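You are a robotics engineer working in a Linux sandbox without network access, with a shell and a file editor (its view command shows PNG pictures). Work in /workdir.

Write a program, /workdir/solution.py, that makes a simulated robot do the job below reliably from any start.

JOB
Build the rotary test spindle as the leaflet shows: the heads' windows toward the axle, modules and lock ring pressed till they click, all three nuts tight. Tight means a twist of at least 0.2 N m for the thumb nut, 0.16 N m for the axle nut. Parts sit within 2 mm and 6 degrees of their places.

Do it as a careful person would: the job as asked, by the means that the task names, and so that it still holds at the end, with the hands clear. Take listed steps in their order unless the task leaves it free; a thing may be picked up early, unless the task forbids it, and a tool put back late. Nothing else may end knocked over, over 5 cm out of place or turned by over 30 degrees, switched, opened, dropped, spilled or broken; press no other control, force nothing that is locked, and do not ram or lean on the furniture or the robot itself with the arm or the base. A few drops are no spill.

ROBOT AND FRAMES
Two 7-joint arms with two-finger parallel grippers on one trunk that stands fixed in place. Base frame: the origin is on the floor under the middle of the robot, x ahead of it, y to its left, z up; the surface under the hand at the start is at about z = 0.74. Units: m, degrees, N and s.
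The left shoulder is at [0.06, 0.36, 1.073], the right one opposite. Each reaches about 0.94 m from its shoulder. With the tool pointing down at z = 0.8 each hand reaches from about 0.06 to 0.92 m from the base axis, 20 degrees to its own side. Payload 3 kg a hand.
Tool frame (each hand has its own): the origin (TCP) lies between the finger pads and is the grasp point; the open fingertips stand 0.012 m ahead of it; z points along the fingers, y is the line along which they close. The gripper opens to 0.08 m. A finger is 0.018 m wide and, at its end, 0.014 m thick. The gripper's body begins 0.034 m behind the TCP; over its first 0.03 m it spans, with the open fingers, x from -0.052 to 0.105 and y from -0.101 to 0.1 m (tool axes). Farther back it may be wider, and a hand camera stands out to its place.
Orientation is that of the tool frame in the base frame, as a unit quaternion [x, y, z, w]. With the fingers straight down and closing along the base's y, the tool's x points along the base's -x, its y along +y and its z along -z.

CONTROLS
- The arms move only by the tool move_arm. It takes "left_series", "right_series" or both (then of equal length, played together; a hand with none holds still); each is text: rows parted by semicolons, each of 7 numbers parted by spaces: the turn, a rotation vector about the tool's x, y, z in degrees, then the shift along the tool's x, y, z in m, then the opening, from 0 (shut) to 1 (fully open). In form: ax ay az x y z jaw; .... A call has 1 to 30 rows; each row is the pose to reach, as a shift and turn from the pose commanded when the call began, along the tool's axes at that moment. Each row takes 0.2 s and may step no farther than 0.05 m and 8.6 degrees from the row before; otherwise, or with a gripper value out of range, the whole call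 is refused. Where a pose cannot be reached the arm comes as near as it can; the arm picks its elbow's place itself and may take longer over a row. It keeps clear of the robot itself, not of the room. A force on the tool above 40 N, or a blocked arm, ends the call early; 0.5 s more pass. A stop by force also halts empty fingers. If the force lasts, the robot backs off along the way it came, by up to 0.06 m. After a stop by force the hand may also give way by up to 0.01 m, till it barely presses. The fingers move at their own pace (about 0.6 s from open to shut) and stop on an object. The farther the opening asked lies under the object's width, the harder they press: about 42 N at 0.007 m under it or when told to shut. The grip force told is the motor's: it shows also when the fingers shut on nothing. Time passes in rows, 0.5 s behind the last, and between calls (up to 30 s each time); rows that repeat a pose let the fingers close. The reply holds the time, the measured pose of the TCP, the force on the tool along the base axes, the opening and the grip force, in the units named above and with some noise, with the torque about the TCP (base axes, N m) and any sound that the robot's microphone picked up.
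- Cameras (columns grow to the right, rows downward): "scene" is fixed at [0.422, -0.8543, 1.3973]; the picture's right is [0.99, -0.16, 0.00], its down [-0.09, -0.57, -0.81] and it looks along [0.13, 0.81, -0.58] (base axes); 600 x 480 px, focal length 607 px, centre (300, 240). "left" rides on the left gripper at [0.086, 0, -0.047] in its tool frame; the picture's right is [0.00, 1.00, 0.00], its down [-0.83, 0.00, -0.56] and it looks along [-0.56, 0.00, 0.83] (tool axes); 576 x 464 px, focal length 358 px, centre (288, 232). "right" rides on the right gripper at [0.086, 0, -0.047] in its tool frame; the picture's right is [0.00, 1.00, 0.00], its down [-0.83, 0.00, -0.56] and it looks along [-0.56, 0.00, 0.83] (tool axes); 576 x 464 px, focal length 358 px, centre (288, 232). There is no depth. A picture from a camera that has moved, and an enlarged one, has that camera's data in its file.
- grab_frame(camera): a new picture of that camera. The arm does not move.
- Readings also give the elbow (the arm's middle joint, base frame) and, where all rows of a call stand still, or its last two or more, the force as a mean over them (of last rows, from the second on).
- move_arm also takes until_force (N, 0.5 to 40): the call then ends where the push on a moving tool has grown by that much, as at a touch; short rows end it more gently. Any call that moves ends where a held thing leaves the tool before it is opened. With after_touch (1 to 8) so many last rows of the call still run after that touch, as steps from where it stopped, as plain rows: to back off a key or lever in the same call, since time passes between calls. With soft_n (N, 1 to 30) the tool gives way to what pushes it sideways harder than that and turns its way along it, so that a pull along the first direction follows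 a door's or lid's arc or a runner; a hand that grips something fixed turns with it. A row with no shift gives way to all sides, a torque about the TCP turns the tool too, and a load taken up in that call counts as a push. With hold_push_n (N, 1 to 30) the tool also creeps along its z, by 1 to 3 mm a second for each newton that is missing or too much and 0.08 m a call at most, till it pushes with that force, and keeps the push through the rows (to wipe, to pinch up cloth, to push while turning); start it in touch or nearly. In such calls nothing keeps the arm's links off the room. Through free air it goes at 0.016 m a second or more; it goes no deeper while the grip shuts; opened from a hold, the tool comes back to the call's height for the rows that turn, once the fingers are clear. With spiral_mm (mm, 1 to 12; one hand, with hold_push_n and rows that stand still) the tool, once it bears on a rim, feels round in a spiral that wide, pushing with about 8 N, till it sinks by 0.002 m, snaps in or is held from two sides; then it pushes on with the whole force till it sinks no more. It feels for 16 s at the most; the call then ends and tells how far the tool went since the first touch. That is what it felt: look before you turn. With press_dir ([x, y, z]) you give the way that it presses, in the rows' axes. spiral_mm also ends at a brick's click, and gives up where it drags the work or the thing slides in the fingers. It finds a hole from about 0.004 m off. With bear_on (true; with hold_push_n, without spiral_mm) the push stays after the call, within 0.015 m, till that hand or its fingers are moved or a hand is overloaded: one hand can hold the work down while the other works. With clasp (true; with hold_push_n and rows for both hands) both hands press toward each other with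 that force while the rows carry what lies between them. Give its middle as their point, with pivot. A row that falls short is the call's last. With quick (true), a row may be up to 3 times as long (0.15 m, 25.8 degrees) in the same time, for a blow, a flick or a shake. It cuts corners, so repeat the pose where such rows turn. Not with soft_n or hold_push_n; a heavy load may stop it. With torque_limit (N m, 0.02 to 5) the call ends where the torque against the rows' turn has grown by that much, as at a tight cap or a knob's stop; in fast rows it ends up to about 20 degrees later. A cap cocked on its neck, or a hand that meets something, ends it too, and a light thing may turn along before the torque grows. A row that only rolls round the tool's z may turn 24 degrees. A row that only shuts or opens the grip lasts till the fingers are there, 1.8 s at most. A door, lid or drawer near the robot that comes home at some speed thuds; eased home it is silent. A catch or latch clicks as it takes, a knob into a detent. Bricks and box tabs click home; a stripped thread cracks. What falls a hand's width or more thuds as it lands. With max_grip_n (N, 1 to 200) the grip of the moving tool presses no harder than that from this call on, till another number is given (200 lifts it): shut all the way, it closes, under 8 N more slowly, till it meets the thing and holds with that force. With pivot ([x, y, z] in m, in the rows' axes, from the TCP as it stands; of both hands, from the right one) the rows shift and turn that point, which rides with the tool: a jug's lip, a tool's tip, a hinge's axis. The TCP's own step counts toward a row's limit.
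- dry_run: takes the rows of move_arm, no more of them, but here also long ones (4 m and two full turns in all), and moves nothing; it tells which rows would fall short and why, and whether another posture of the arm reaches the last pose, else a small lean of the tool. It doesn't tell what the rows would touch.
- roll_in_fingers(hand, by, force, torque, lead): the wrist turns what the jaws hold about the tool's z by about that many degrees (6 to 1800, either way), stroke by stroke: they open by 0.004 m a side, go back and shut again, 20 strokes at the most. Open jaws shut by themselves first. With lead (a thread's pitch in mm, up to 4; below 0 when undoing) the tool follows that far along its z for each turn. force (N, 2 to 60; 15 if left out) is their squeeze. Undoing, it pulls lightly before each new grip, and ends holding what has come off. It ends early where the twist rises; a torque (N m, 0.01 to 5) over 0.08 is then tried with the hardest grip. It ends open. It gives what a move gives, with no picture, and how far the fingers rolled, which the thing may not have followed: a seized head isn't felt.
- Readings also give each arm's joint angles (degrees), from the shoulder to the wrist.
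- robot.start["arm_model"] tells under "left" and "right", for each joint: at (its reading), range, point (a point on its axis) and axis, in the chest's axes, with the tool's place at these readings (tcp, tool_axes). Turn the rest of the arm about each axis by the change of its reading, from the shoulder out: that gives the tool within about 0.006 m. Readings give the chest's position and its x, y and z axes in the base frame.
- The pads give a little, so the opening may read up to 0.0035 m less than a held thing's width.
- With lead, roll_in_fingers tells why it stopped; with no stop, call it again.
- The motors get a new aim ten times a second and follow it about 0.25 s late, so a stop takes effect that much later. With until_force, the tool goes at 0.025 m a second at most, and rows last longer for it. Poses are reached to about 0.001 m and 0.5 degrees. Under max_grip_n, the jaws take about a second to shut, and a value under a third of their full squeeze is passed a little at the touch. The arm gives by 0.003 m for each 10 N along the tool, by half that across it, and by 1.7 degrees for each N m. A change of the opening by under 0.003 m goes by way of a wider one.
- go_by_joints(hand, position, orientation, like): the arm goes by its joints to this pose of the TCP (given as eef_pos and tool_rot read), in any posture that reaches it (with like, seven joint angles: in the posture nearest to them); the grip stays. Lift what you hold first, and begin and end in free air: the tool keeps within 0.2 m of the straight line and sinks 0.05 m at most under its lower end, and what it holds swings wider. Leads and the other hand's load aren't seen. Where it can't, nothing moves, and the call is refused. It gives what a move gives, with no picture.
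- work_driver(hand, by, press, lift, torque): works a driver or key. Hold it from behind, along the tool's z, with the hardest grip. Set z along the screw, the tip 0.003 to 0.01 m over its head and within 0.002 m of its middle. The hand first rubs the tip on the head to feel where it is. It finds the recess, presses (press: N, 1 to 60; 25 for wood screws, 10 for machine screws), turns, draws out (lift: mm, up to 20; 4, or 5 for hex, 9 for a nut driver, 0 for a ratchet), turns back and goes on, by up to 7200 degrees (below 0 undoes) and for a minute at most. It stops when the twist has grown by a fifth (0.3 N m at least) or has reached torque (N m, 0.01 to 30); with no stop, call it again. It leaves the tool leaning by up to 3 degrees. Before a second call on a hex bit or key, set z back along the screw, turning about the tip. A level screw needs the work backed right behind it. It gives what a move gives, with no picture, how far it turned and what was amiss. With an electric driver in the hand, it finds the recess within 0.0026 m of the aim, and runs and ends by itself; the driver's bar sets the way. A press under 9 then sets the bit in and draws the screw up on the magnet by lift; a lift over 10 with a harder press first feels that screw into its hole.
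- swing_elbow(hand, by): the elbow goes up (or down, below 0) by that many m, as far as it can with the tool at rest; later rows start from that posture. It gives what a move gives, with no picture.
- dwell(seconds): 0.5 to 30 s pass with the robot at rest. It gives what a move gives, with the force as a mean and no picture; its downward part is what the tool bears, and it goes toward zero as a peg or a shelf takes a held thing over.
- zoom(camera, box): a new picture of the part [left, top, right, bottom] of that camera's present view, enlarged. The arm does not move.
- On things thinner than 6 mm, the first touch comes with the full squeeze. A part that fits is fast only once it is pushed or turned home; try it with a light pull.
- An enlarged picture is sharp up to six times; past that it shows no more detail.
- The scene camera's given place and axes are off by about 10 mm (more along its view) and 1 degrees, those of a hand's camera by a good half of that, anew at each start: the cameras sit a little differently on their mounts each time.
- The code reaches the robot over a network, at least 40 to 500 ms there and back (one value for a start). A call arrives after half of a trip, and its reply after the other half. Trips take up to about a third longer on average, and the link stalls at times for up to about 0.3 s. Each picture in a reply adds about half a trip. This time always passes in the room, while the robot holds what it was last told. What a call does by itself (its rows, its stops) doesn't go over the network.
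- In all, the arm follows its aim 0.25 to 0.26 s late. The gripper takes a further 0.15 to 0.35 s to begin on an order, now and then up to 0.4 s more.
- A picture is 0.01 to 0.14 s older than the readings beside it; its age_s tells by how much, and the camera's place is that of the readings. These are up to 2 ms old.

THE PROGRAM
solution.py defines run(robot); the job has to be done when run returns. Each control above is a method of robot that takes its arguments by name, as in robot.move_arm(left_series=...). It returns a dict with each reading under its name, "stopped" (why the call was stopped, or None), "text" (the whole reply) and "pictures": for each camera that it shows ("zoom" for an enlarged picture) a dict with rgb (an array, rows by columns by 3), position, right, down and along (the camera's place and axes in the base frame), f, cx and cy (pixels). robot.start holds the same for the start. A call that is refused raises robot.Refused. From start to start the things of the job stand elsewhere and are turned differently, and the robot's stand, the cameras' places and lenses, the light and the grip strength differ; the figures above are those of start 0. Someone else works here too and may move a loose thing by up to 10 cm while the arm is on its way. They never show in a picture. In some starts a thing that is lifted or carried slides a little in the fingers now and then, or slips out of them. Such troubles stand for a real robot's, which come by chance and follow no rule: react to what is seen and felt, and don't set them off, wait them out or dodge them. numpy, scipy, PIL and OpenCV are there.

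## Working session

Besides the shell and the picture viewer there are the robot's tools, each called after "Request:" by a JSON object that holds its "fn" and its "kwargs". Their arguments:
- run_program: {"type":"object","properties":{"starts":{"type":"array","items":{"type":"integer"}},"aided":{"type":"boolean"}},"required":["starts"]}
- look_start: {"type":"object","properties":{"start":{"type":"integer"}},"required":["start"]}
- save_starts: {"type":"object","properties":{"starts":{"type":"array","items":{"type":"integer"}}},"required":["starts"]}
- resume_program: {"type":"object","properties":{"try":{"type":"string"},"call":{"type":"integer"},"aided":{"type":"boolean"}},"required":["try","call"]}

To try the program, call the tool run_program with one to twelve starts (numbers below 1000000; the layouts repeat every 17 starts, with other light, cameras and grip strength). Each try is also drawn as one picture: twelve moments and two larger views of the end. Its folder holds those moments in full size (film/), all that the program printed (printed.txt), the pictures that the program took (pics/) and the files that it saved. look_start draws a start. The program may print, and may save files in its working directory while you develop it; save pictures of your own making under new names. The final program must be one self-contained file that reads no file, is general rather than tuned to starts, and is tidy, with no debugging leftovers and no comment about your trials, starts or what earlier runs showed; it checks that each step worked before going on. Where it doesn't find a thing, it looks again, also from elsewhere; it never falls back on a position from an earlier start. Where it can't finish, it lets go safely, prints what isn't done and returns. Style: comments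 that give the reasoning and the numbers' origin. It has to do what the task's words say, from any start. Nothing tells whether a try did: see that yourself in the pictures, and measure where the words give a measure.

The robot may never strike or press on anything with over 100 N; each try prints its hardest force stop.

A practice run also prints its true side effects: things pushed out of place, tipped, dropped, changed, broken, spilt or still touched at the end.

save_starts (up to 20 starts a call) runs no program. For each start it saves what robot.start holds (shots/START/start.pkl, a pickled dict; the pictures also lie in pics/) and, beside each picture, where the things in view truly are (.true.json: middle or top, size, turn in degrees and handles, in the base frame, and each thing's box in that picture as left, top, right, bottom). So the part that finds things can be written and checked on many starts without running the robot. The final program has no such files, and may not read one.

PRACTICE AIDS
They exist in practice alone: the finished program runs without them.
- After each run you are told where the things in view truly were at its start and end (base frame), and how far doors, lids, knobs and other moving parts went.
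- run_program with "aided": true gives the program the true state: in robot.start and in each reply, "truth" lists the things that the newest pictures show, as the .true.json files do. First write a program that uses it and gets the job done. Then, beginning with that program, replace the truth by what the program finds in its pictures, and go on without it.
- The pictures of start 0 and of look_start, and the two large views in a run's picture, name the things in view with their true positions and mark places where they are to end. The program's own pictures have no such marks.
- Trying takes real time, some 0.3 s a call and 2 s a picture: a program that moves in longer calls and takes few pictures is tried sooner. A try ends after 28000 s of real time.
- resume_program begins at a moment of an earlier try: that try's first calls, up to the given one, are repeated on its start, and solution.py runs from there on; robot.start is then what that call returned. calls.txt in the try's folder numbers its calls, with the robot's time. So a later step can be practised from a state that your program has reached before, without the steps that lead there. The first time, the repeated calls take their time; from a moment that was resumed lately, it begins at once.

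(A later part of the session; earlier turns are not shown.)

```bash
cd /workdir; python3 dev/final.py; cat src/d_arm.py src/g_work.py
```

```text
unused {'run', '_'} undefined {'refusal', 'functools', 'mishap', 'Rotation', 'cv2', 'np', 'copy', 'itertools'} 2083 lines


# ------------------------------------------------------------------------- the hand
# Its sizes, in mm and in the tool frame, are from the data sheet and from pictures of one hand by the other.

OPEN, FINGER_WIDTH = 0.08, 0.018
TIPS = 0.0123       # the fingertips touch this far ahead of the TCP


def finger_prisms(opening):
    """Both fingers: the pad with its backing, then the shank that slants outward."""
    half = opening / MM / 2
    return [prism for side in SIDES for prism in (
        Prism(rectangle(18, 14.5, 0, side * (half + 7.25)), -6.5, TIPS / MM),
        Prism(rectangle(20, 11, 0, side * (half + 14)), -14, -6.5),
        Prism(rectangle(21, 15.5, 0, side * (half + 18.5)), -35, -14))]


def box_points(xs, ys, zs, spacing):
    """Points all over a box's faces."""
    lines = [np.linspace(low, high, int(np.ceil((high - low) / spacing)) + 1) for low, high in (xs, ys, zs)]
    points = np.stack(np.meshgrid(*lines), axis=-1).reshape(-1, 3)
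    return points[np.any((points == points.min(axis=0)) | (points == points.max(axis=0)), axis=1)] * MM


FINGER_POINTS = np.concatenate([box_points(*zip(prism.corners.min(axis=0) / MM, prism.corners.max(axis=0) / MM), 3)
                                for prism in finger_prisms(0)[:3]])
HAND_POINTS = np.concatenate([box_points((-21, 21), (-102, 102), (-35, -35), 5),        # the body's underside
                              box_points((-22, 22), (-102, 102), (-125, -35), 12),      # the body
                              box_points((-53, -22), (-24, 24), (-84, -42), 6),         # the box on its back
                              box_points((74, 110), (-14, 14), (-85, -49), 6),          # the camera
                              box_points((22, 74), (-8, 8), (-100, -70), 8),            # its strut
                              box_points((-44, 75), (-75, 75), (-150, -110), 25),       # the wrist and its handle
                              box_points((-46, 46), (-46, 46), (-260, -150), 25)])


def finger_points(opening):
    one = FINGER_POINTS + (0, opening / 2, 0)
    return np.concatenate([one, one * (1, -1, 1)])


class Fingertips(Shape):
    """The open fingers' ends as their own camera sees them: a dark pad and its light backing each."""

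    def __init__(self):
        patches = [marking(rectangle(15.3, wide, -2.4, side * (OPEN / MM / 2 + middle)), 8.8, change)[:42:2]
                   for side in SIDES for wide, middle, change in ((9.5, 4.75, DARK_INSIDE), (5, 12, LIGHT_INSIDE))]
        super().__init__([moved(patch, frame(turn=(0, 90, 0))) for patch in patches], [])

    def visible(self, view, pose, clipped=True):
        return self.edges


FINGERTIPS = Fingertips()


# ------------------------------------------------------------------------- one arm

class Trouble(Exception):
    """A step did not work out; it may be tried again."""


def tool_angles(pose):
    """A tool pose as a heading and, after it, a lean (a level rotation vector), both in degrees."""
    axis = np.cross(-UP, pose[:3, 2])
    lean = unit(axis) * np.degrees(np.arctan2(length(axis), -pose[2, 2]))
    return yaw_of(frame(turn=-lean) @ pose), lean


class Aim:
    """The commanded pose, from which a call's rows count. The robot doesn't tell it.

    The joints move in steps, so a reading scatters round it by 0.5 mm and 0.2 degrees. It is
    therefore carried on from call to call, and readings in free air correct it as in a Kalman filter.
    """

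    SCATTER = np.diag([0.5] * 3 + [0.2] * 3) ** 2

    def __init__(self, pose):
        self.pose, self.doubt = pose, self.SCATTER.copy()

    def go(self, pose):
        lever = np.eye(6)
        lever[:3, 3:] = np.cross(np.radians(np.eye(3)), (pose[:3, 3] - self.pose[:3, 3]) / MM).T
        self.pose, self.doubt = pose, lever @ self.doubt @ lever.T + 0.002 * self.SCATTER

    def stop(self, goal, reading):
        """After a stop it lies on the row's line, as far along as the tool got."""
        way = unit(goal[:3, 3] - self.pose[:3, 3])
        self.go(shifted(self.pose, way * (way @ (reading[:3, 3] - self.pose[:3, 3]))))
        self.doubt[:3, :3] += np.outer(way, way)

    def sink(self, z):
        """After a push only its height is new."""
        self.pose = at_height(self.pose, z)
        self.doubt[2, 2] += 1

    def correct(self, reading, travelled=0.0):
        """After a long way the reading's place scatters up to three times as much."""
        scatter = self.SCATTER * ([min(1 + travelled / 0.1, 3) ** 2] * 3 + [1] * 3)
        miss = np.r_[(reading[:3, 3] - self.pose[:3, 3]) / MM, turn_of(reading @ inverse(self.pose))]
        weight = np.linalg.inv(self.doubt + scatter)
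        if miss @ weight @ miss > 40:       # far beyond the scatter: the track is lost
            self.pose, self.doubt = reading, scatter
            return
        change = self.doubt @ weight @ miss
        self.pose = shifted(turned(self.pose, change[3:]), change[:3] * MM)
        self.doubt = self.doubt - self.doubt @ weight @ self.doubt


class Arm:
    STEP, TURN = 0.045, 8.0     # a row may go 0.05 m and 8.6 degrees
    GIVE = np.array([0.15, 0.15, 0.3]) * MM     # for each newton, with the tool pointing down

    def __init__(self, robot, side):
        self.robot, self.side = robot, side
        self.sign = 1 if side == "left" else -1
        self.shoulder = np.add(robot.start["chest position"], robot.start["arm_model"][side]["point"][0])
        self.rest = pointing_down((0.40, 0.46 * self.sign, 1.03), 0, -12)
        self.mount = CAMERA
        self.opening = OPEN
        self.clicks = 0
        self.mishaps = []
        self.read(robot.start)
        self.first_posture = self.posture
        self.aim = Aim(self.pose)
        self.told_errors = []
        first = robot.start["pictures"][side]
        self.focal, self.centre = first["f"], np.array([first["cx"], first["cy"]])

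    def read(self, reply):
        self.clicks += any(sound in str(reply.get("heard")) for sound in ("snap", "click"))
        self.posture = list(reply[self.side + "_joint angles"])
        self.pose = frame(reply[self.side + "_eef_pos"])
        self.pose[:3, :3] = Rotation.from_quat(reply[self.side + "_tool_rot"]).as_matrix()
        self.force = np.array(reply[self.side + "_force"])
        self.width = reply[self.side + "_gripper_width"]

    @property
    def unloaded(self):
        """Where the tool would be without the force on it."""
        return shifted(self.pose, -self.GIVE * self.force)

    def look(self, at=None, radius=0.0):
        """A picture from this hand's camera, enlarged round a place if one is given."""
        if at is None:
            picture = self.robot.grab_frame(camera=self.side)["pictures"][self.side]
        else:
            seen = apply(inverse(self.pose @ self.mount), at)
            half = self.centre * np.clip(radius * self.focal / seen[2] / self.centre[1], 1 / 5, 1)
            middle = np.clip(self.centre + seen[:2] * self.focal / seen[2], half, 2 * self.centre - half)
            box = np.r_[middle - half, middle + half].round(3).tolist()
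            picture = self.robot.zoom(camera=self.side, box=box)["pictures"]["zoom"]
        # The camera's data and the tool's reading differ by a constant shift and turn, and each has
        # 0.15 mm of noise of its own; once the constant is taken out, their mean is better than either.
        told, read = told_camera(picture), self.pose @ CAMERA
        self.told_errors.append(np.r_[(told - read)[:3, 3], turn_of(told @ inverse(read))])
        half = (self.told_errors[-1] - np.median(self.told_errors, axis=0)) / 2
        camera = shifted(turned(read, half[3:]), half[:3])
        view = View(picture, camera @ inverse(CAMERA), self.mount)
        view.hiding = [(finger, view.tool) for finger in finger_prisms(self.width)]
        return view

    def bearing(self, place):
        return np.degrees(np.arctan2(place[1] - self.shoulder[1], place[0] - self.shoulder[0]))

    def wrist_turn(self, pose):
        """How far the last joint is from the middle of its range, which is 164 degrees either way."""
        wrist = apply(pose, (0, 0, -0.207))
        return wrap(tool_angles(pose)[0] - self.bearing(wrist) + 45 * self.sign)

    def stretch(self, pose):
        """From shoulder to wrist, which lies 0.207 m behind the TCP and 0.088 m beside the tool's axis."""
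        to_axis = apply(pose, (0, 0, -0.207)) - self.shoulder
        along = to_axis @ pose[:3, 2]
        return np.hypot(along, length(to_axis - along * pose[:3, 2]) - 0.088)

    def reaches(self, pose):
        """Whether the pose leaves some room (fully stretched, the arm measures 0.719 m) and keeps off the other arm."""
        return 0.24 < self.stretch(pose) < 0.708 and abs(self.wrist_turn(pose)) < 152 and pose[1, 3] * self.sign > -0.27

    def strain(self, pose):
        """A cost for being near the arm's limits."""
        return (self.wrist_turn(pose) / 130) ** 2 + (self.stretch(pose) / 0.68) ** 6

    def mishaps_near(self, pose):
        """How often things went wrong with the tool in about this pose, so that another is tried."""
        return sum(apart(pose, other) < 0.09 and length(turn_of(inverse(pose) @ other)) < 20 for other in self.mishaps)

    def between(self, start, goal, step=STEP, at_least=1):
        """Poses, a row apart, on the straight way; the heading goes round the way that the wrist allows."""
        (yaw, lean), (goal_yaw, goal_lean) = tool_angles(start), tool_angles(goal)
        by_wrist = self.wrist_turn(goal) - self.wrist_turn(start)
        turn = wrap(goal_yaw - yaw)
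        if abs(turn) > 12:
            turn = by_wrist + wrap(turn - by_wrist)
        shift = goal[:3, 3] - start[:3, 3]
        count = int(np.ceil(max(length(shift) / step, (abs(turn) + length(goal_lean - lean)) / self.TURN, at_least)))
        return [frame(start[:3, 3] + share * shift, lean + share * (goal_lean - lean))
                @ pointing_down((0, 0, 0), yaw + share * turn) for share in np.arange(1, count + 1) / count]

    def way(self, goals, step=STEP):
        """Rows through the goals; each corner is held for a row, or the lagging arm would cut it."""
        poses = [self.aim.pose]
        for goal in goals:
            if not np.allclose(goal, poses[-1], atol=1e-5):
                poses += self.between(poses[-1], goal, step) + [goal]
        return poses[1:-1] or poses

    def send(self, poses, **options):
        """One call that takes the tool through these poses; tells whether it ended at a limit given to it."""
        steps = [inverse(self.aim.pose) @ pose for pose in poses]
        rows = [np.r_[turn_of(step), step[:3, 3], self.opening / OPEN] for step in steps]
        series = "; ".join(" ".join(f"{number:.6f}" for number in row) for row in rows)
        try:
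            reply = self.robot.move_arm(**{self.side + "_series": series}, **options)
        except self.robot.Refused as refusal:
            raise Trouble(f"a move was refused: {refusal}") from refusal
        self.read(reply)
        reason = reply["stopped"]
        if not reason:
            self.aim.go(poses[-1])
        elif "as much as was asked" in reason:
            self.aim.stop(poses[-1], self.pose)
        else:
            self.aim = Aim(self.pose)
            if "torque grew" not in reason:
                raise Trouble(reason)
        return bool(reason)

    def move(self, *goals, step=STEP):
        """Goes through free air by way of the goals."""
        poses = [self.aim.pose] + self.way(goals, step)
        # The faster it comes, the farther off its aim it sticks; so the last row is split up to slow it down.
        while apart(*poses[-2:]) > 5 * MM:
            poses[-1:] = self.between(*poses[-2:], at_least=3)[1:]
        for first in range(1, len(poses), 30):
            self.send(poses[first:first + 30])
        self.aim.correct(self.pose, apart(poses[0], poses[-1]))
        if apart(self.pose, goals[-1]) > 0.012 or length(turn_of(inverse(self.pose) @ goals[-1])) > 4:
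            raise Trouble(f"the {self.side} arm fell short of its goal")

    def feel(self, goal, force=3.0, step=3 * MM):
        """Goes slowly toward the goal; tells whether it met something on the way."""
        met = self.send(self.way([goal], max(step, apart(goal, self.aim.pose) / 29)), until_force=force)
        if not met and length(self.force) < 2:
            self.aim.correct(self.pose)
        return met

    def push(self, force, poses):
        """Goes through the poses while it pushes straight down with this force."""
        down = (inverse(self.aim.pose)[:3, :3] @ -UP).round(5).tolist()
        self.send(poses, hold_push_n=force, press_dir=down)
        self.aim.sink(self.unloaded[2, 3])

    def rub(self, middle, radius, force=4.0):
        """One light turn round a level place, out to this radius and back."""
        angles = np.linspace(0, 2.5 * np.pi, 14)
        radii = radius * np.clip(np.minimum(angles, angles[::-1]) / (0.3 * np.pi), 0, 1)
        places = middle + radii[:, None] * np.column_stack([np.cos(angles), np.sin(angles)])
        self.push(force, [shifted(self.aim.pose, (*(place - self.aim.pose[:2, 3]), 0)) for place in places])

    def relax(self):
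        """Gives way to the force on the tool, so that nothing springs when the fingers open."""
        self.send([self.aim.pose] * 3)
        self.send([shifted(self.aim.pose, self.GIVE * self.force)])

    def rolled(self, to, pace, lead=0.0):
        """Poses, `pace` degrees apart, that roll the tool till the wrist's turn is `to`; it advances `lead` a turn."""
        by = self.wrist_turn(self.aim.pose) - to
        angles = np.linspace(0, by, int(abs(by) / pace) + 2)[1:]
        return [self.aim.pose @ flat(UP * lead * angle / 360, angle) for angle in angles]

    def set_fingers(self, opening):
        self.opening = min(opening, OPEN)
        self.send([self.aim.pose])

    @property
    def twisted(self):
        """Over many moves the elbow drifts aside, ever faster, till joints come to their ends."""
        return abs(self.posture[2]) > 24

    def untwist(self):
        orientation = Rotation.from_matrix(self.rest[:3, :3]).as_quat().tolist()
        try:
            self.read(self.robot.go_by_joints(hand=self.side, position=self.rest[:3, 3].tolist(),
                                              orientation=orientation, like=self.first_posture))
        except self.robot.Refused:
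            return
        self.aim = Aim(self.pose)


# ------------------------------------------------------------------------- getting about and looking round

class Workplace:
    """Both arms, and how they get to know the bench."""

    # Tool places from which a hand's camera covers its half of the bench, about 0.3 m above it.
    LOOKOUTS = ((0.40, 0.46, 1.03), (0.66, 0.44, 1.03), (0.66, 0.14, 1.03), (0.40, 0.15, 1.03), (0.54, 0.02, 1.05))

    def __init__(self, robot):
        self.arms = [Arm(robot, side) for side in ("left", "right")]
        self.bench = None
        self.offset = (0, 0)    # how far the lookouts are shifted outward and turned
        self.first_views = []
        self.searched = []      # places that have been looked at in vain for the part in hand

    def travel(self, arm, goal, load=NO_LOAD):
        way = free_way(self.bench, arm, goal, load) if self.bench else [at_height(arm.pose, goal[2, 3]), goal]
        arm.move(*way, step=0.03 if len(load) else arm.STEP)

    def park(self, arm):
        if apart(arm.pose, arm.rest) > 0.02:
            self.travel(arm, arm.rest)
        if arm.twisted:
            arm.untwist()

    def give_way_to(self, arm):
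        """Only one arm at a time is over the bench."""
        for other in self.arms:
            if other is not arm or other.twisted:
                self.park(other)

    def overviews(self, arm):
        """Pictures of this arm's half of the bench."""
        self.give_way_to(arm)
        arm.opening = OPEN
        shift, yaw = self.offset
        views = []
        for x, y, z in self.LOOKOUTS:
            self.travel(arm, pointing_down((x, (y + shift) * arm.sign, z), yaw * arm.sign, -12))
            views.append(arm.look())
            keep("survey", views[-1])
        return views

    def close_views(self, place):
        """Pictures of a place from up to three sides, taken at 0.2 m."""
        arm = max(self.arms, key=lambda arm: arm.sign * place[1] - 0.3 * length(arm.pose[:3, 3] - place))
        self.give_way_to(arm)
        arm.opening = OPEN
        views = {}
        for yaw, lean in itertools.product((-110, 0, 100, 50, -55), (-10, 15)):
            tool = pointing_down(place, arm.bearing(place) + yaw * arm.sign, lean) @ frame(-apply(CAMERA, UP * 0.2))
            wanted = len(views) < 3 and yaw not in views
            if wanted and arm.reaches(tool) and not self.bench.near_leaflet(apply(tool, HAND_POINTS)):
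                self.travel(arm, tool)
                views[yaw] = arm.look(place, 0.08)
                keep("close", views[yaw])
        return list(views.values())

    @staticmethod
    def find_plate(views, z):
        found = [search_all_over(view, PLATE, z, range(0, 360, 4)) for view in views]
        score, plate = max(found, key=lambda pair: pair[0])
        if score < 0.4:
            raise Trouble("the base plate was not found")
        return plate

    def feel_plate(self, arm, plate):
        """The plate's height, by a touch on its free corner."""
        spot = apply(plate, (-0.052, 0.07, TIPS))
        tool = min((pointing_down(spot, yaw_of(plate) + yaw) for yaw in (-45, 135)), key=arm.strain)
        arm.opening = 0.004
        arm.move(shifted(tool, UP * 0.1), shifted(tool, UP * 0.015))
        if not arm.feel(shifted(tool, -UP * 0.01), step=MM):
            raise Trouble("the base plate is not where it was seen")
        z = arm.pose[2, 3] - TIPS
        arm.move(shifted(tool, UP * 0.12))
        return z

    def find_mount(self, arm, far, z):
        """Measures the arm's camera on the plate; z is the plate's height, if it has been felt yet."""
        plate = self.find_plate(far, z or BENCH_HEIGHT + PLATE_THICK)
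        near = []
        facing = flat(plate[:3, 3], arm.bearing(plate[:3, 3]))
        for yaw, tilt in ((-90, 0), (-30, 20), (30, -20), (90, 0)):
            arm.move(facing @ frame(turn=(tilt, 0, 0)) @ pointing_down((-0.03, 0, 0.15), yaw))
            near.append(arm.look())
        mount, plate = calibrate(near, plate, CAMERA, (24, 16, 10, 6, 4))
        if min(agreement([view], PLATE, plate, MM) for view in near) < 0.5:
            raise Trouble("the views of the base plate don't agree")
        plate = at_height(plate, z or self.feel_plate(arm, plate))
        arm.mount, plate = calibrate(near + far, plate, mount, (16, 10, 6, 4, 3, 2, 2), rise=FIXED)
        note("cal", arm.side, plate[:3, 3] * 1e3, yaw_of(plate), (arm.mount - CAMERA)[:3, 3] * 1e3, np.array([agreement([view], PLATE, plate) for view in near]), agreement(near[:1], FINGERTIPS, near[0].tool))
        return plate

    def first_survey(self, offset):
        """Measures both cameras and finds everything on the bench."""
        self.offset, self.first_views, plate = offset, [], None
        for arm in self.arms:
            far = self.overviews(arm)
            plate = self.find_mount(arm, far, None if plate is None else plate[2, 3])
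            self.first_views += far
        self.bench = Bench(plate)
        self.bench.find_all(self.first_views)
        for view in self.first_views:
            view.explain([solid for part in self.bench.loose for solid in part.solids()])

    def survey_again(self, kind, last_seen):
        """Maps the bench anew, and searches for the parts of this kind that are no longer where they were."""
        bench = self.bench
        views = [view for arm in self.arms for view in self.overviews(arm)]
        if not (bench.follow_plate(views) or bench.follow_plate(views, self.find_plate(views, bench.plate[2, 3]))):
            raise Trouble("the base plate was not found")
        known = [part.pose for part in bench.loose if part.kind is kind]
        missing = bench.find_all(views).count(kind)
        # From afar a part that has fallen over may pass for upright, so none in a new place is trusted yet.
        new = [part for part in bench.loose
               if part.kind is kind and all(apart(part.pose, pose) > 4 * MM for pose in known)]
        bench.loose = [part for part in bench.loose if part not in new]
        odd = bench.odd_places(views, self.first_views, kind)
        below = [np.r_[last_seen[:2], bench.z + bench.LYING]]
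        if length(last_seen[:2] - bench.plate[:2, 3]) < DISC.radius:
            below.insert(0, np.r_[bench.plate[:2, 3], bench.z + bench.PERCHED])
        self.search(kind, missing + len(new), distinct(odd[:1] + [part.middle for part in new] + below + odd))

    def search(self, kind, count, places):
        """Looks closely at the likeliest places for so many parts. Places tried in vain move down the list."""
        ranks = [rank + 3 * sum(length(place - other) < 0.02 for other in self.searched)
                 for rank, place in enumerate(places)]
        for index in np.argsort(ranks)[:6]:
            if not count:
                return
            views = self.close_views(places[index])
            part = views and self.bench.recognise(views, kind, places[index])
            if part:
                self.bench.loose.append(part)
                count -= 1
            else:
                self.searched.append(places[index])
```

```bash
cd /workdir; cat src/e_see.py; cat v/reg.txt
```

```text
# ------------------------------------------------------------------------- finding things

def search_all_over(view, shape, z, yaws, cell=4 * MM):
    """The best score and pose of a large flat thing anywhere in the nearer part of a picture."""
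    middle = view.on_plane(view.size * (0.5, 0.4), z)
    return sweep(view, shape, [flat(middle, yaw) for yaw in yaws], 0.34, cell)


def calibrate(views, plate, mount, reaches, rise=20):
    """The camera's mount on the tool and the plate's pose, from views of the plate and the open fingers.

    `rise` is how many mm the plate's height may be off.
    """
    known = inverse(CAMERA) @ mount
    change = np.r_[known[:3, 3] / MM, turn_of(known), np.zeros(6)]
    spread = [8] * 3 + [1] * 3 + [20, 20, rise, 0.01, 0.01, 5]
    # The fingers are too near to be found before the mount is roughly known.
    finger_views = [] if mount is CAMERA else views
    for reach in reaches:
        on_plate = [Match(view.mounted(mount), PLATE, plate @ nudge(change[6:]), reach) for view in views]
        on_fingers = [Match(view, FINGERTIPS, view.tool, reach) for view in finger_views]

        def misses(trial):
            camera, there = CAMERA @ nudge(trial[:6]), plate @ nudge(trial[6:])
            return np.concatenate([match.misses(there, match.view.tool @ camera) for match in on_plate]
                                  + [match.misses(frame(), camera) for match in on_fingers])

        change = robust_step(misses, change, reach / 3, spread)
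        mount = CAMERA @ nudge(change[:6])
    for view in views:
        view.mounted(mount)
    plate = plate @ nudge(change[6:])
    return mount, flat(plate[:3, 3], yaw_of(plate))


def colour_patches(view, colour):
    """A mask of one of the colours by which parts are first noticed; the bounds leave room for a colour cast."""
    red, green, blue = np.moveaxis(view.smooth + 4, -1, 0)
    small = cv2.resize(green, None, fx=0.25, fy=0.25, interpolation=cv2.INTER_AREA).clip(0, 255).astype(np.uint8)
    around = cv2.resize(cv2.medianBlur(small, 31), tuple(view.size)).astype(float)
    return {"blue": blue > 1.45 * red + 8,
            "red": red > 1.9 * green + 10,
            "yellow": (green > 1.2 * blue + 6) & (red > 1.2 * blue + 6),
            "dark": green < 0.75 * around,
            "light": (green > 1.2 * around) | (green < 0.5 * around)}[colour]


def patch_places(view, mask, z, kind):
    """Where on the plane at z the mask has patches that could belong to a part of this kind."""
    closed = cv2.morphologyEx(mask.astype(np.uint8), cv2.MORPH_CLOSE, np.ones((5, 5), np.uint8))
    closed = cv2.morphologyEx(closed * (1 - view.explained), cv2.MORPH_OPEN, np.ones((5, 5), np.uint8))
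    _, _, stats, middles = cv2.connectedComponentsWithStats(closed)
    places = view.on_plane(middles[1:], z)
    areas = stats[1:, cv2.CC_STAT_AREA] * (apply(inverse(view.camera), places)[:, 2] / view.f) ** 2
    shares = areas / (np.pi * min(kind.shape.radius, 0.025) ** 2)
    return view.unhidden(places[(shares > 0.06) & (shares < 6)])


def distinct(places):
    """The places, without those that one close look shares with an earlier one."""
    kept = []
    for place in places:
        if all(length(place - other) > 0.03 for other in kept):
            kept.append(place)
    return kept


class Part:
    def __init__(self, kind, pose):
        self.kind, self.pose = kind, pose

    @property
    def middle(self):
        return apply(self.pose, UP * self.kind.height / 2)

    def solids(self):
        return self.kind.shape.solids(self.pose)

    def levelled(self):
        """The same part; if it is round, with its y laid level for the fingers to close along."""
        turn = 0 if self.kind.period else np.degrees(np.arctan2(self.pose[2, 1], self.pose[2, 0]))
        return Part(self.kind, self.pose @ flat((0, 0, 0), turn))

    def agreement(self, views):
        return agreement(views, self.kind.shape, self.pose)

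    def locate(self, view, radius, any_heading):
        """Corrects its place and heading from a close picture; tells whether it is there."""
        shape, has_heading = self.kind.shape, self.kind.period or 8 < tilt_of(self.pose) < 172
        spread = SLIDING if has_heading else SLIDING[:5] + (FIXED,)
        start, middle = self.pose, self.middle
        self.pose = fit([view], shape, start, (5, 3, 2), spread)
        # How a fallen part lies was made out from several sides; one picture is not to overrule that lightly.
        if tilt_of(start) > 4 and self.agreement([view]) > 0.45:
            return True
        turns = range(0, 360 if has_heading and any_heading else 1, 10)
        _, pose = sweep(view, shape, [turned(start, UP * turn, middle) for turn in turns], radius, 0.5 * MM)
        self.pose = max(fit([view], shape, pose, (5, 3, 2), spread), self.pose,
                        key=lambda fitted: evidence([view], shape, fitted))
        return self.agreement([view]) > 0.6


class Bench:
    """What is known to stand on the bench."""

    # A fallen part's middle is within 0.02 m of one of these heights over the bench.
    LYING = 0.014       # on the bench, a tray or the plate
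    PERCHED = 0.06      # on the axle or on what is built round it

    def __init__(self, plate):
        self.plate = plate
        self.trays, self.leaflet = [], None
        self.loose = []
        self.built = {}     # the part on each finished step's seat

    @property
    def z(self):
        return self.plate[2, 3] - PLATE_THICK

    @property
    def undone(self):
        return [step for step in STEPS if step not in self.built]

    @property
    def next_step(self):
        return next(iter(self.undone), None)

    @property
    def unsecured(self):
        """The finished steps whose parts are neither fastened nor under a later part."""
        done = [step for step in STEPS if step in self.built]
        return [step for index, step in enumerate(done)
                if not step.fastens and not any(later.covers(step) for later in done[index + 1:])]

    def on_plate(self, part):
        return self.floor_at(part.middle) >= self.plate[2, 3]

    def lies_clear(self, kind):
        """Whether all parts of this kind that are not built in are known to lie off the plate."""
        needed = sum(step.kind is kind for step in self.undone)
        return sum(part.kind is kind and not self.on_plate(part) for part in self.loose) >= needed

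    def floor_at(self, place):
        """The height of what a part at this place stands on."""
        for slab, pose in [(PLATE_SLAB, self.plate)] + [(TRAY_SLAB, tray) for tray in self.trays]:
            if slab.distance(apply(inverse(pose), [[*place[:2], pose[2, 3] + slab.high - MM]]))[0] < 0:
                return pose[2, 3] + slab.high
        return self.z

    def standing(self, place, yaw=0.0):
        return flat((*place[:2], self.floor_at(place)), yaw)

    def lying(self, kind, place, attitude):
        """The pose of a part that is turned like `attitude` and touches the floor, with its middle over the place."""
        pose = shifted(attitude, place - Part(kind, attitude).middle)
        return shifted(pose, UP * (self.floor_at(place) - apply(pose, kind.corners)[:, 2].min()))

    def stands(self, pose):
        return tilt_of(pose) < 4 and abs(pose[2, 3] - self.floor_at(pose[:3, 3])) < 1.5 * MM

    def over_seat(self, step, pose):
        return tilt_of(pose) < 4 and length((pose - self.plate @ step.seat)[:2, 3]) < 3 * MM

    def leaflet_solids(self):
        return [] if self.leaflet is None else [(LEAFLET_STAND, self.leaflet @ STAND_ON_LEAFLET)]

    def fixtures(self):
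        trays = [(prism, tray) for tray in self.trays for prism in TRAY.prisms + [TRAY_SLAB]]
        return [(PLATE_SLAB, self.plate)] + trays + self.leaflet_solids()

    def follow_plate(self, views, start=None):
        """The plate is loose and shifts a little under the work; what is built on it goes along."""
        start = self.plate if start is None else start
        views = [view.behind(self.built_solids()) for view in views]
        fits = [fit(views, PLATE, start, reaches, (3, 3, FIXED, FIXED, FIXED, 2))
                for reaches in ((8, 5, 3, 2), (30, 20, 12, 8, 5, 3, 2))]
        plate = max(fits, key=lambda pose: evidence(views, PLATE, pose))
        seen = agreement(views, PLATE, plate) > 0.6
        note("plate", (plate - self.plate)[:2, 3] * 1e3, plate[:2, 3] * 1e3, yaw_of(plate), agreement(views, PLATE, plate))
        if seen:
            for part in self.built.values():
                part.pose = plate @ inverse(self.plate) @ part.pose
            self.plate = plate
        return seen

    def find_trays(self, views):
        self.trays = []
        found = [search_all_over(view, TRAY, self.z, range(0, 180, 4)) for view in views]
        for score, pose in sorted(found, key=lambda pair: -pair[0]):
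            if score > 0.4 and all(length(pose[:3, 3] - tray[:3, 3]) > 0.2 for tray in self.trays):
                self.trays.append(fit(views, TRAY_OUTLINE, pose, (8, 5, 3, 2)))

    def find_leaflet(self, views):
        found = [search_all_over(view, LEAFLET_FOOT, self.z, np.arange(yaw - 7, yaw + 8, 1.5))
                 for view in views for yaw in range(-30, 31, 15)]
        found = sorted(found, key=lambda pair: -pair[0])[:8]
        best = max((fit(views, LEAFLET, pose, (20, 12, 8, 5, 3, 2)) for _, pose in found),
                   key=lambda pose: agreement(views, LEAFLET, pose, 2 * MM))
        self.leaflet = best if agreement(views, LEAFLET, best, 2 * MM) > 0.5 else None

    def hints(self, view, kind, everywhere):
        """Places worth trying for a kind of part, and how far round them: patches of its colour, or a whole grid."""
        if not everywhere:
            return patch_places(view, colour_patches(view, kind.colour), self.z + 0.7 * kind.height, kind), 0.016
        grid = with_z(np.mgrid[0.27:1:0.08, -0.68:0.7:0.08].reshape(2, -1).T, self.z)
        return view.unhidden(grid[view.shows(view.project(grid))]), 0.04

    def candidates(self, views, kinds, everywhere):
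        """Parts that the pictures may show, with how well each agrees with all of them; best first."""
        found = []
        for view, kind in itertools.product(views, kinds):
            places, radius = self.hints(view, kind, everywhere)
            for place in places:
                poses = [self.standing(place, yaw) for yaw in np.arange(0, kind.period or 1, 12)]
                score, pose = sweep(view, kind.shape, poses, radius, kind.shape.radius / 20)
                if score > 0.3:
                    found.append((score, kind, pose, view))
        parts = []
        for _, kind, pose, view in sorted(found, key=lambda entry: -entry[0]):
            if sum(part.kind is kind and length(part.pose[:3, 3] - pose[:3, 3]) < 0.005 for _, part in parts) < 2:
                pose = fit([view], kind.shape, self.standing(pose[:3, 3], yaw_of(pose)), (3, 2))
                pose = fit(views, kind.shape, pose, (3, 2))
                parts.append((agreement(views, kind.shape, pose, doubt=60), Part(kind, pose)))
        return sorted(parts, key=lambda pair: -pair[0])

    def find_parts(self, views, wanted):
        """Takes the best candidates for the wanted kinds (a list with repeats); gives the kinds that are missing."""
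        self.loose, wanted = [], list(wanted)
        # In a shadow or against a neighbour a part makes no patch of its own; hence the second, slower round.
        for everywhere, least in ((False, 0.4), (True, 0.5)):
            for score, part in self.candidates(views, [kind for kind in KINDS if kind in wanted], everywhere):
                if part.kind in wanted and score > least and clearance(part.middle[None], self.solids()) > 0:
                    wanted.remove(part.kind)
                    self.loose.append(part)
        return wanted

    def find_all(self, views):
        """Finds the trays, the leaflet and the parts that are not built in yet; gives the kinds that are missing."""
        self.find_trays(views)
        self.find_leaflet(views)
        for view in views:
            view.hiding += self.leaflet_solids()
        missing = self.find_parts(views, [step.kind for step in self.undone])
        note("missing", [kind.name for kind in missing])
        return missing

    def odd_places(self, views, first_views, kind):
        """Places where more than one picture shows something that no known part accounts for, the likeliest first.

        That is where the bench has changed since the first pictures, or has a patch of this kind's colour; best both.
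        """
        places, weights = [], []
        for view, first in zip(views, first_views):
            view.explain(self.known_solids())
            coloured = colour_patches(view, kind.colour)
            changed, vacated = view.changes(first, self.z)
            for mask, weight in ((changed & coloured, 3), (changed & ~vacated, 2), (coloured, 1)):
                low, high = (patch_places(view, mask, self.z + height, kind) for height in (self.LYING, self.PERCHED))
                found = [*low, *high[length(high[:, :2] - self.plate[:2, 3]) < DISC.radius + 0.01]]
                places, weights = places + found, weights + [weight] * len(found)
        places = np.reshape(places, (-1, 3))
        groups = [near for near in length(places[:, None] - places[None]) < 0.018 if near.sum() > 1]
        return [places[near].mean(axis=0) for near in sorted(groups, key=lambda near: -(near @ weights))]

    def recognise(self, views, kind, place):
        """The part of this kind near the place, however it lies, or None. It takes pictures from several sides."""
        shape, solids = kind.shape, self.solids()
        props = np.concatenate([apply(pose, prism.corners) for prism, pose in self.known_solids()])
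        perched = place[2] > self.z + (self.LYING + self.PERCHED) / 2
        for view in views:
            view.explain([] if perched else self.known_solids())    # a perched part covers what is known
        views = [view.behind(self.solids_near(place) + [(PLATE_SLAB, shifted(self.plate, -UP * MM))]) for view in views]

        def gap(pose):
            """A part must rest on something, and not within it."""
            return abs(min(clearance(apply(pose, kind.points), solids), max(clearance(props, shape.solids(pose)), 0)))

        def promise(pose):
            return evidence(views, shape, pose, 1.5 * MM)

        def merit(pose):
            """Of poses that fit about as well, the more upright is the likelier."""
            return evidence(views, shape, pose) + 20 * pose[2, 2] - 30 * max(gap(pose) / MM - 1.5, 0)

        def refined(pose):
            return fit(views, shape, pose, (12, 8, 5, 3, 2), (10, 10, 10, 15, 15, 15), frame(Part(kind, pose).middle))

        poses = []
        for view, tilt, yaws in itertools.product(views, kind.tilts, np.arange(0, 360, 12).reshape(3, -1)):
            starts = [self.lying(kind, place, turned(frame(turn=tilt), UP * yaw)) for yaw in yaws]
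            if perched:
                starts = [shifted(start, place - Part(kind, start).middle) for start in starts]
            _, pose = sweep(view, shape, starts, 0.04, max(shape.radius / 25, 0.7 * MM))
            # One picture leaves open how far along the line of sight it is, should it lie on something.
            sight = view.camera[:3, 3] - Part(kind, pose).middle
            along = [shifted(pose, sight / sight[2] * rise * MM) for rise in range(-16, 41, 4)]
            poses.append(max(along, key=promise))
        poses = [refined(pose) for pose in sorted(poses, key=promise)[-40:]]
        # Its outline may fit as well with another side up; the markings decide.
        middle = frame(UP * kind.height / 2)
        turns = Rotation.create_group("O" if kind.period else "D2").as_rotvec(degrees=True)
        pose = max((refined(pose @ middle @ frame(turn=turn) @ inverse(middle))
                    for pose in sorted(poses, key=merit)[-3:] for turn in turns), key=merit)
        part = Part(kind, pose).levelled()
        if self.stands(pose):
            part.pose = fit(views, shape, self.standing(pose[:3, 3], yaw_of(pose)))
        note("recognised", kind.name, part.middle * 1e3, tilt_of(part.pose), yaw_of(part.pose), part.agreement(views))
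        return part if gap(part.pose) < 4 * MM and agreement(views, shape, part.pose, doubt=40) > 0.56 else None

    def seat_of(self, step, views):
        """Where a step's part belongs. A head belongs in its bracket, which has some play on the dowel."""
        seat = self.plate @ step.seat
        for bracket in self.built.values():
            if step.kind is HEAD and bracket.kind is BRACKET and apart(bracket.pose, seat) < BRACKET.radius:
                others = self.known_solids(without=bracket)
                seen = fit([view.behind(others) for view in views], BRACKET.shape, bracket.pose, (6, 4, 3, 2),
                           (1, 1, FIXED, FIXED, FIXED, 3))
                seat = seen @ inverse(bracket.pose) @ seat
        return seat

    def at_seat(self, step, views):
        """The step's part, if the pictures show it on its seat, on the way down to it or cocked on its guide."""
        kind, seat = step.kind, self.seat_of(step, views)
        views = [view.behind(self.solids_near(seat[:3, 3])) for view in views]
        starts = [Part(kind, shifted(seat, UP * height)) for height in np.arange(0, step.depth + 4 * MM, 2 * MM)]

        def best(reaches, spread):
            poses = [fit(views, kind.shape, start.pose, reaches, spread, frame(start.middle)) for start in starts]
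            return Part(kind, max(poses, key=lambda pose: evidence(views, kind.shape, pose)))

        turn = 3 if kind.period else FIXED
        part = best((5, 3, 2), (0.3, 0.3, 3, FIXED, FIXED, turn))
        if len(views) > 1:
            cocked = best((12, 8, 5, 3, 2), (5, 5, 5, 10, 10, 3 * turn)).levelled()
            # A freer fit always agrees a little better, so it counts only where it is clearly so.
            if cocked.agreement(views) > part.agreement(views) + 0.08:
                part = cocked
        note("built", (part.pose - seat)[:3, 3] * 1e3, part.agreement(views), tilt_of(part.pose))
        return part if part.agreement(views) > 0.5 else None

    def built_solids(self):
        return [solid for part in self.built.values() for solid in part.solids()]

    def known_solids(self, without=None):
        """The parts, and what is fixed on the plate."""
        loose = [solid for part in self.loose if part is not without for solid in part.solids()]
        return PLATE.solids(self.plate) + loose + self.built_solids()

    def solids_near(self, place):
        return [(prism, pose) for prism, pose in self.known_solids()
                if length(apply(pose, prism.middle) - place) < prism.radius + 0.07]

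    def solids(self, without=None):
        return self.known_solids(without) + self.fixtures() + [(BENCH_TOP, flat((0, 0, self.z)))]

    def free_spots(self, kind, near):
        """Other places on the bare bench that both arms reach easily, the roomiest and nearest first."""
        spots = [np.array([x, y, self.z]) for x in np.arange(0.42, 0.58, 0.025) for y in np.arange(-0.24, 0.25, 0.03)]
        solids = self.known_solids() + self.fixtures()
        rooms = [clearance(spot + UP * [[2 * MM], [8 * MM]], solids, kind.radius + 0.05) for spot in spots]
        ranked = sorted(zip(spots, rooms), key=lambda pair: 0.05 * length((pair[0] - near)[:2]) - pair[1])
        return [spot for spot, room in ranked if room > kind.radius + 0.008 and length((spot - near)[:2]) > 0.06]

    def near_leaflet(self, points):
        return clearance(points, self.leaflet_solids()) < 0.011
4 17 657 e disc [ 675. -172.] old [ 677. -138.  838.] t89 0.35 new [ 677. -170.  756.] t7 0.78 ok
9 17 692 e disc [ 715. -131.] old [ 705. -115.  780.] t128 0.30 new [ 677. -169.  756.] t7 0.82 ok
```

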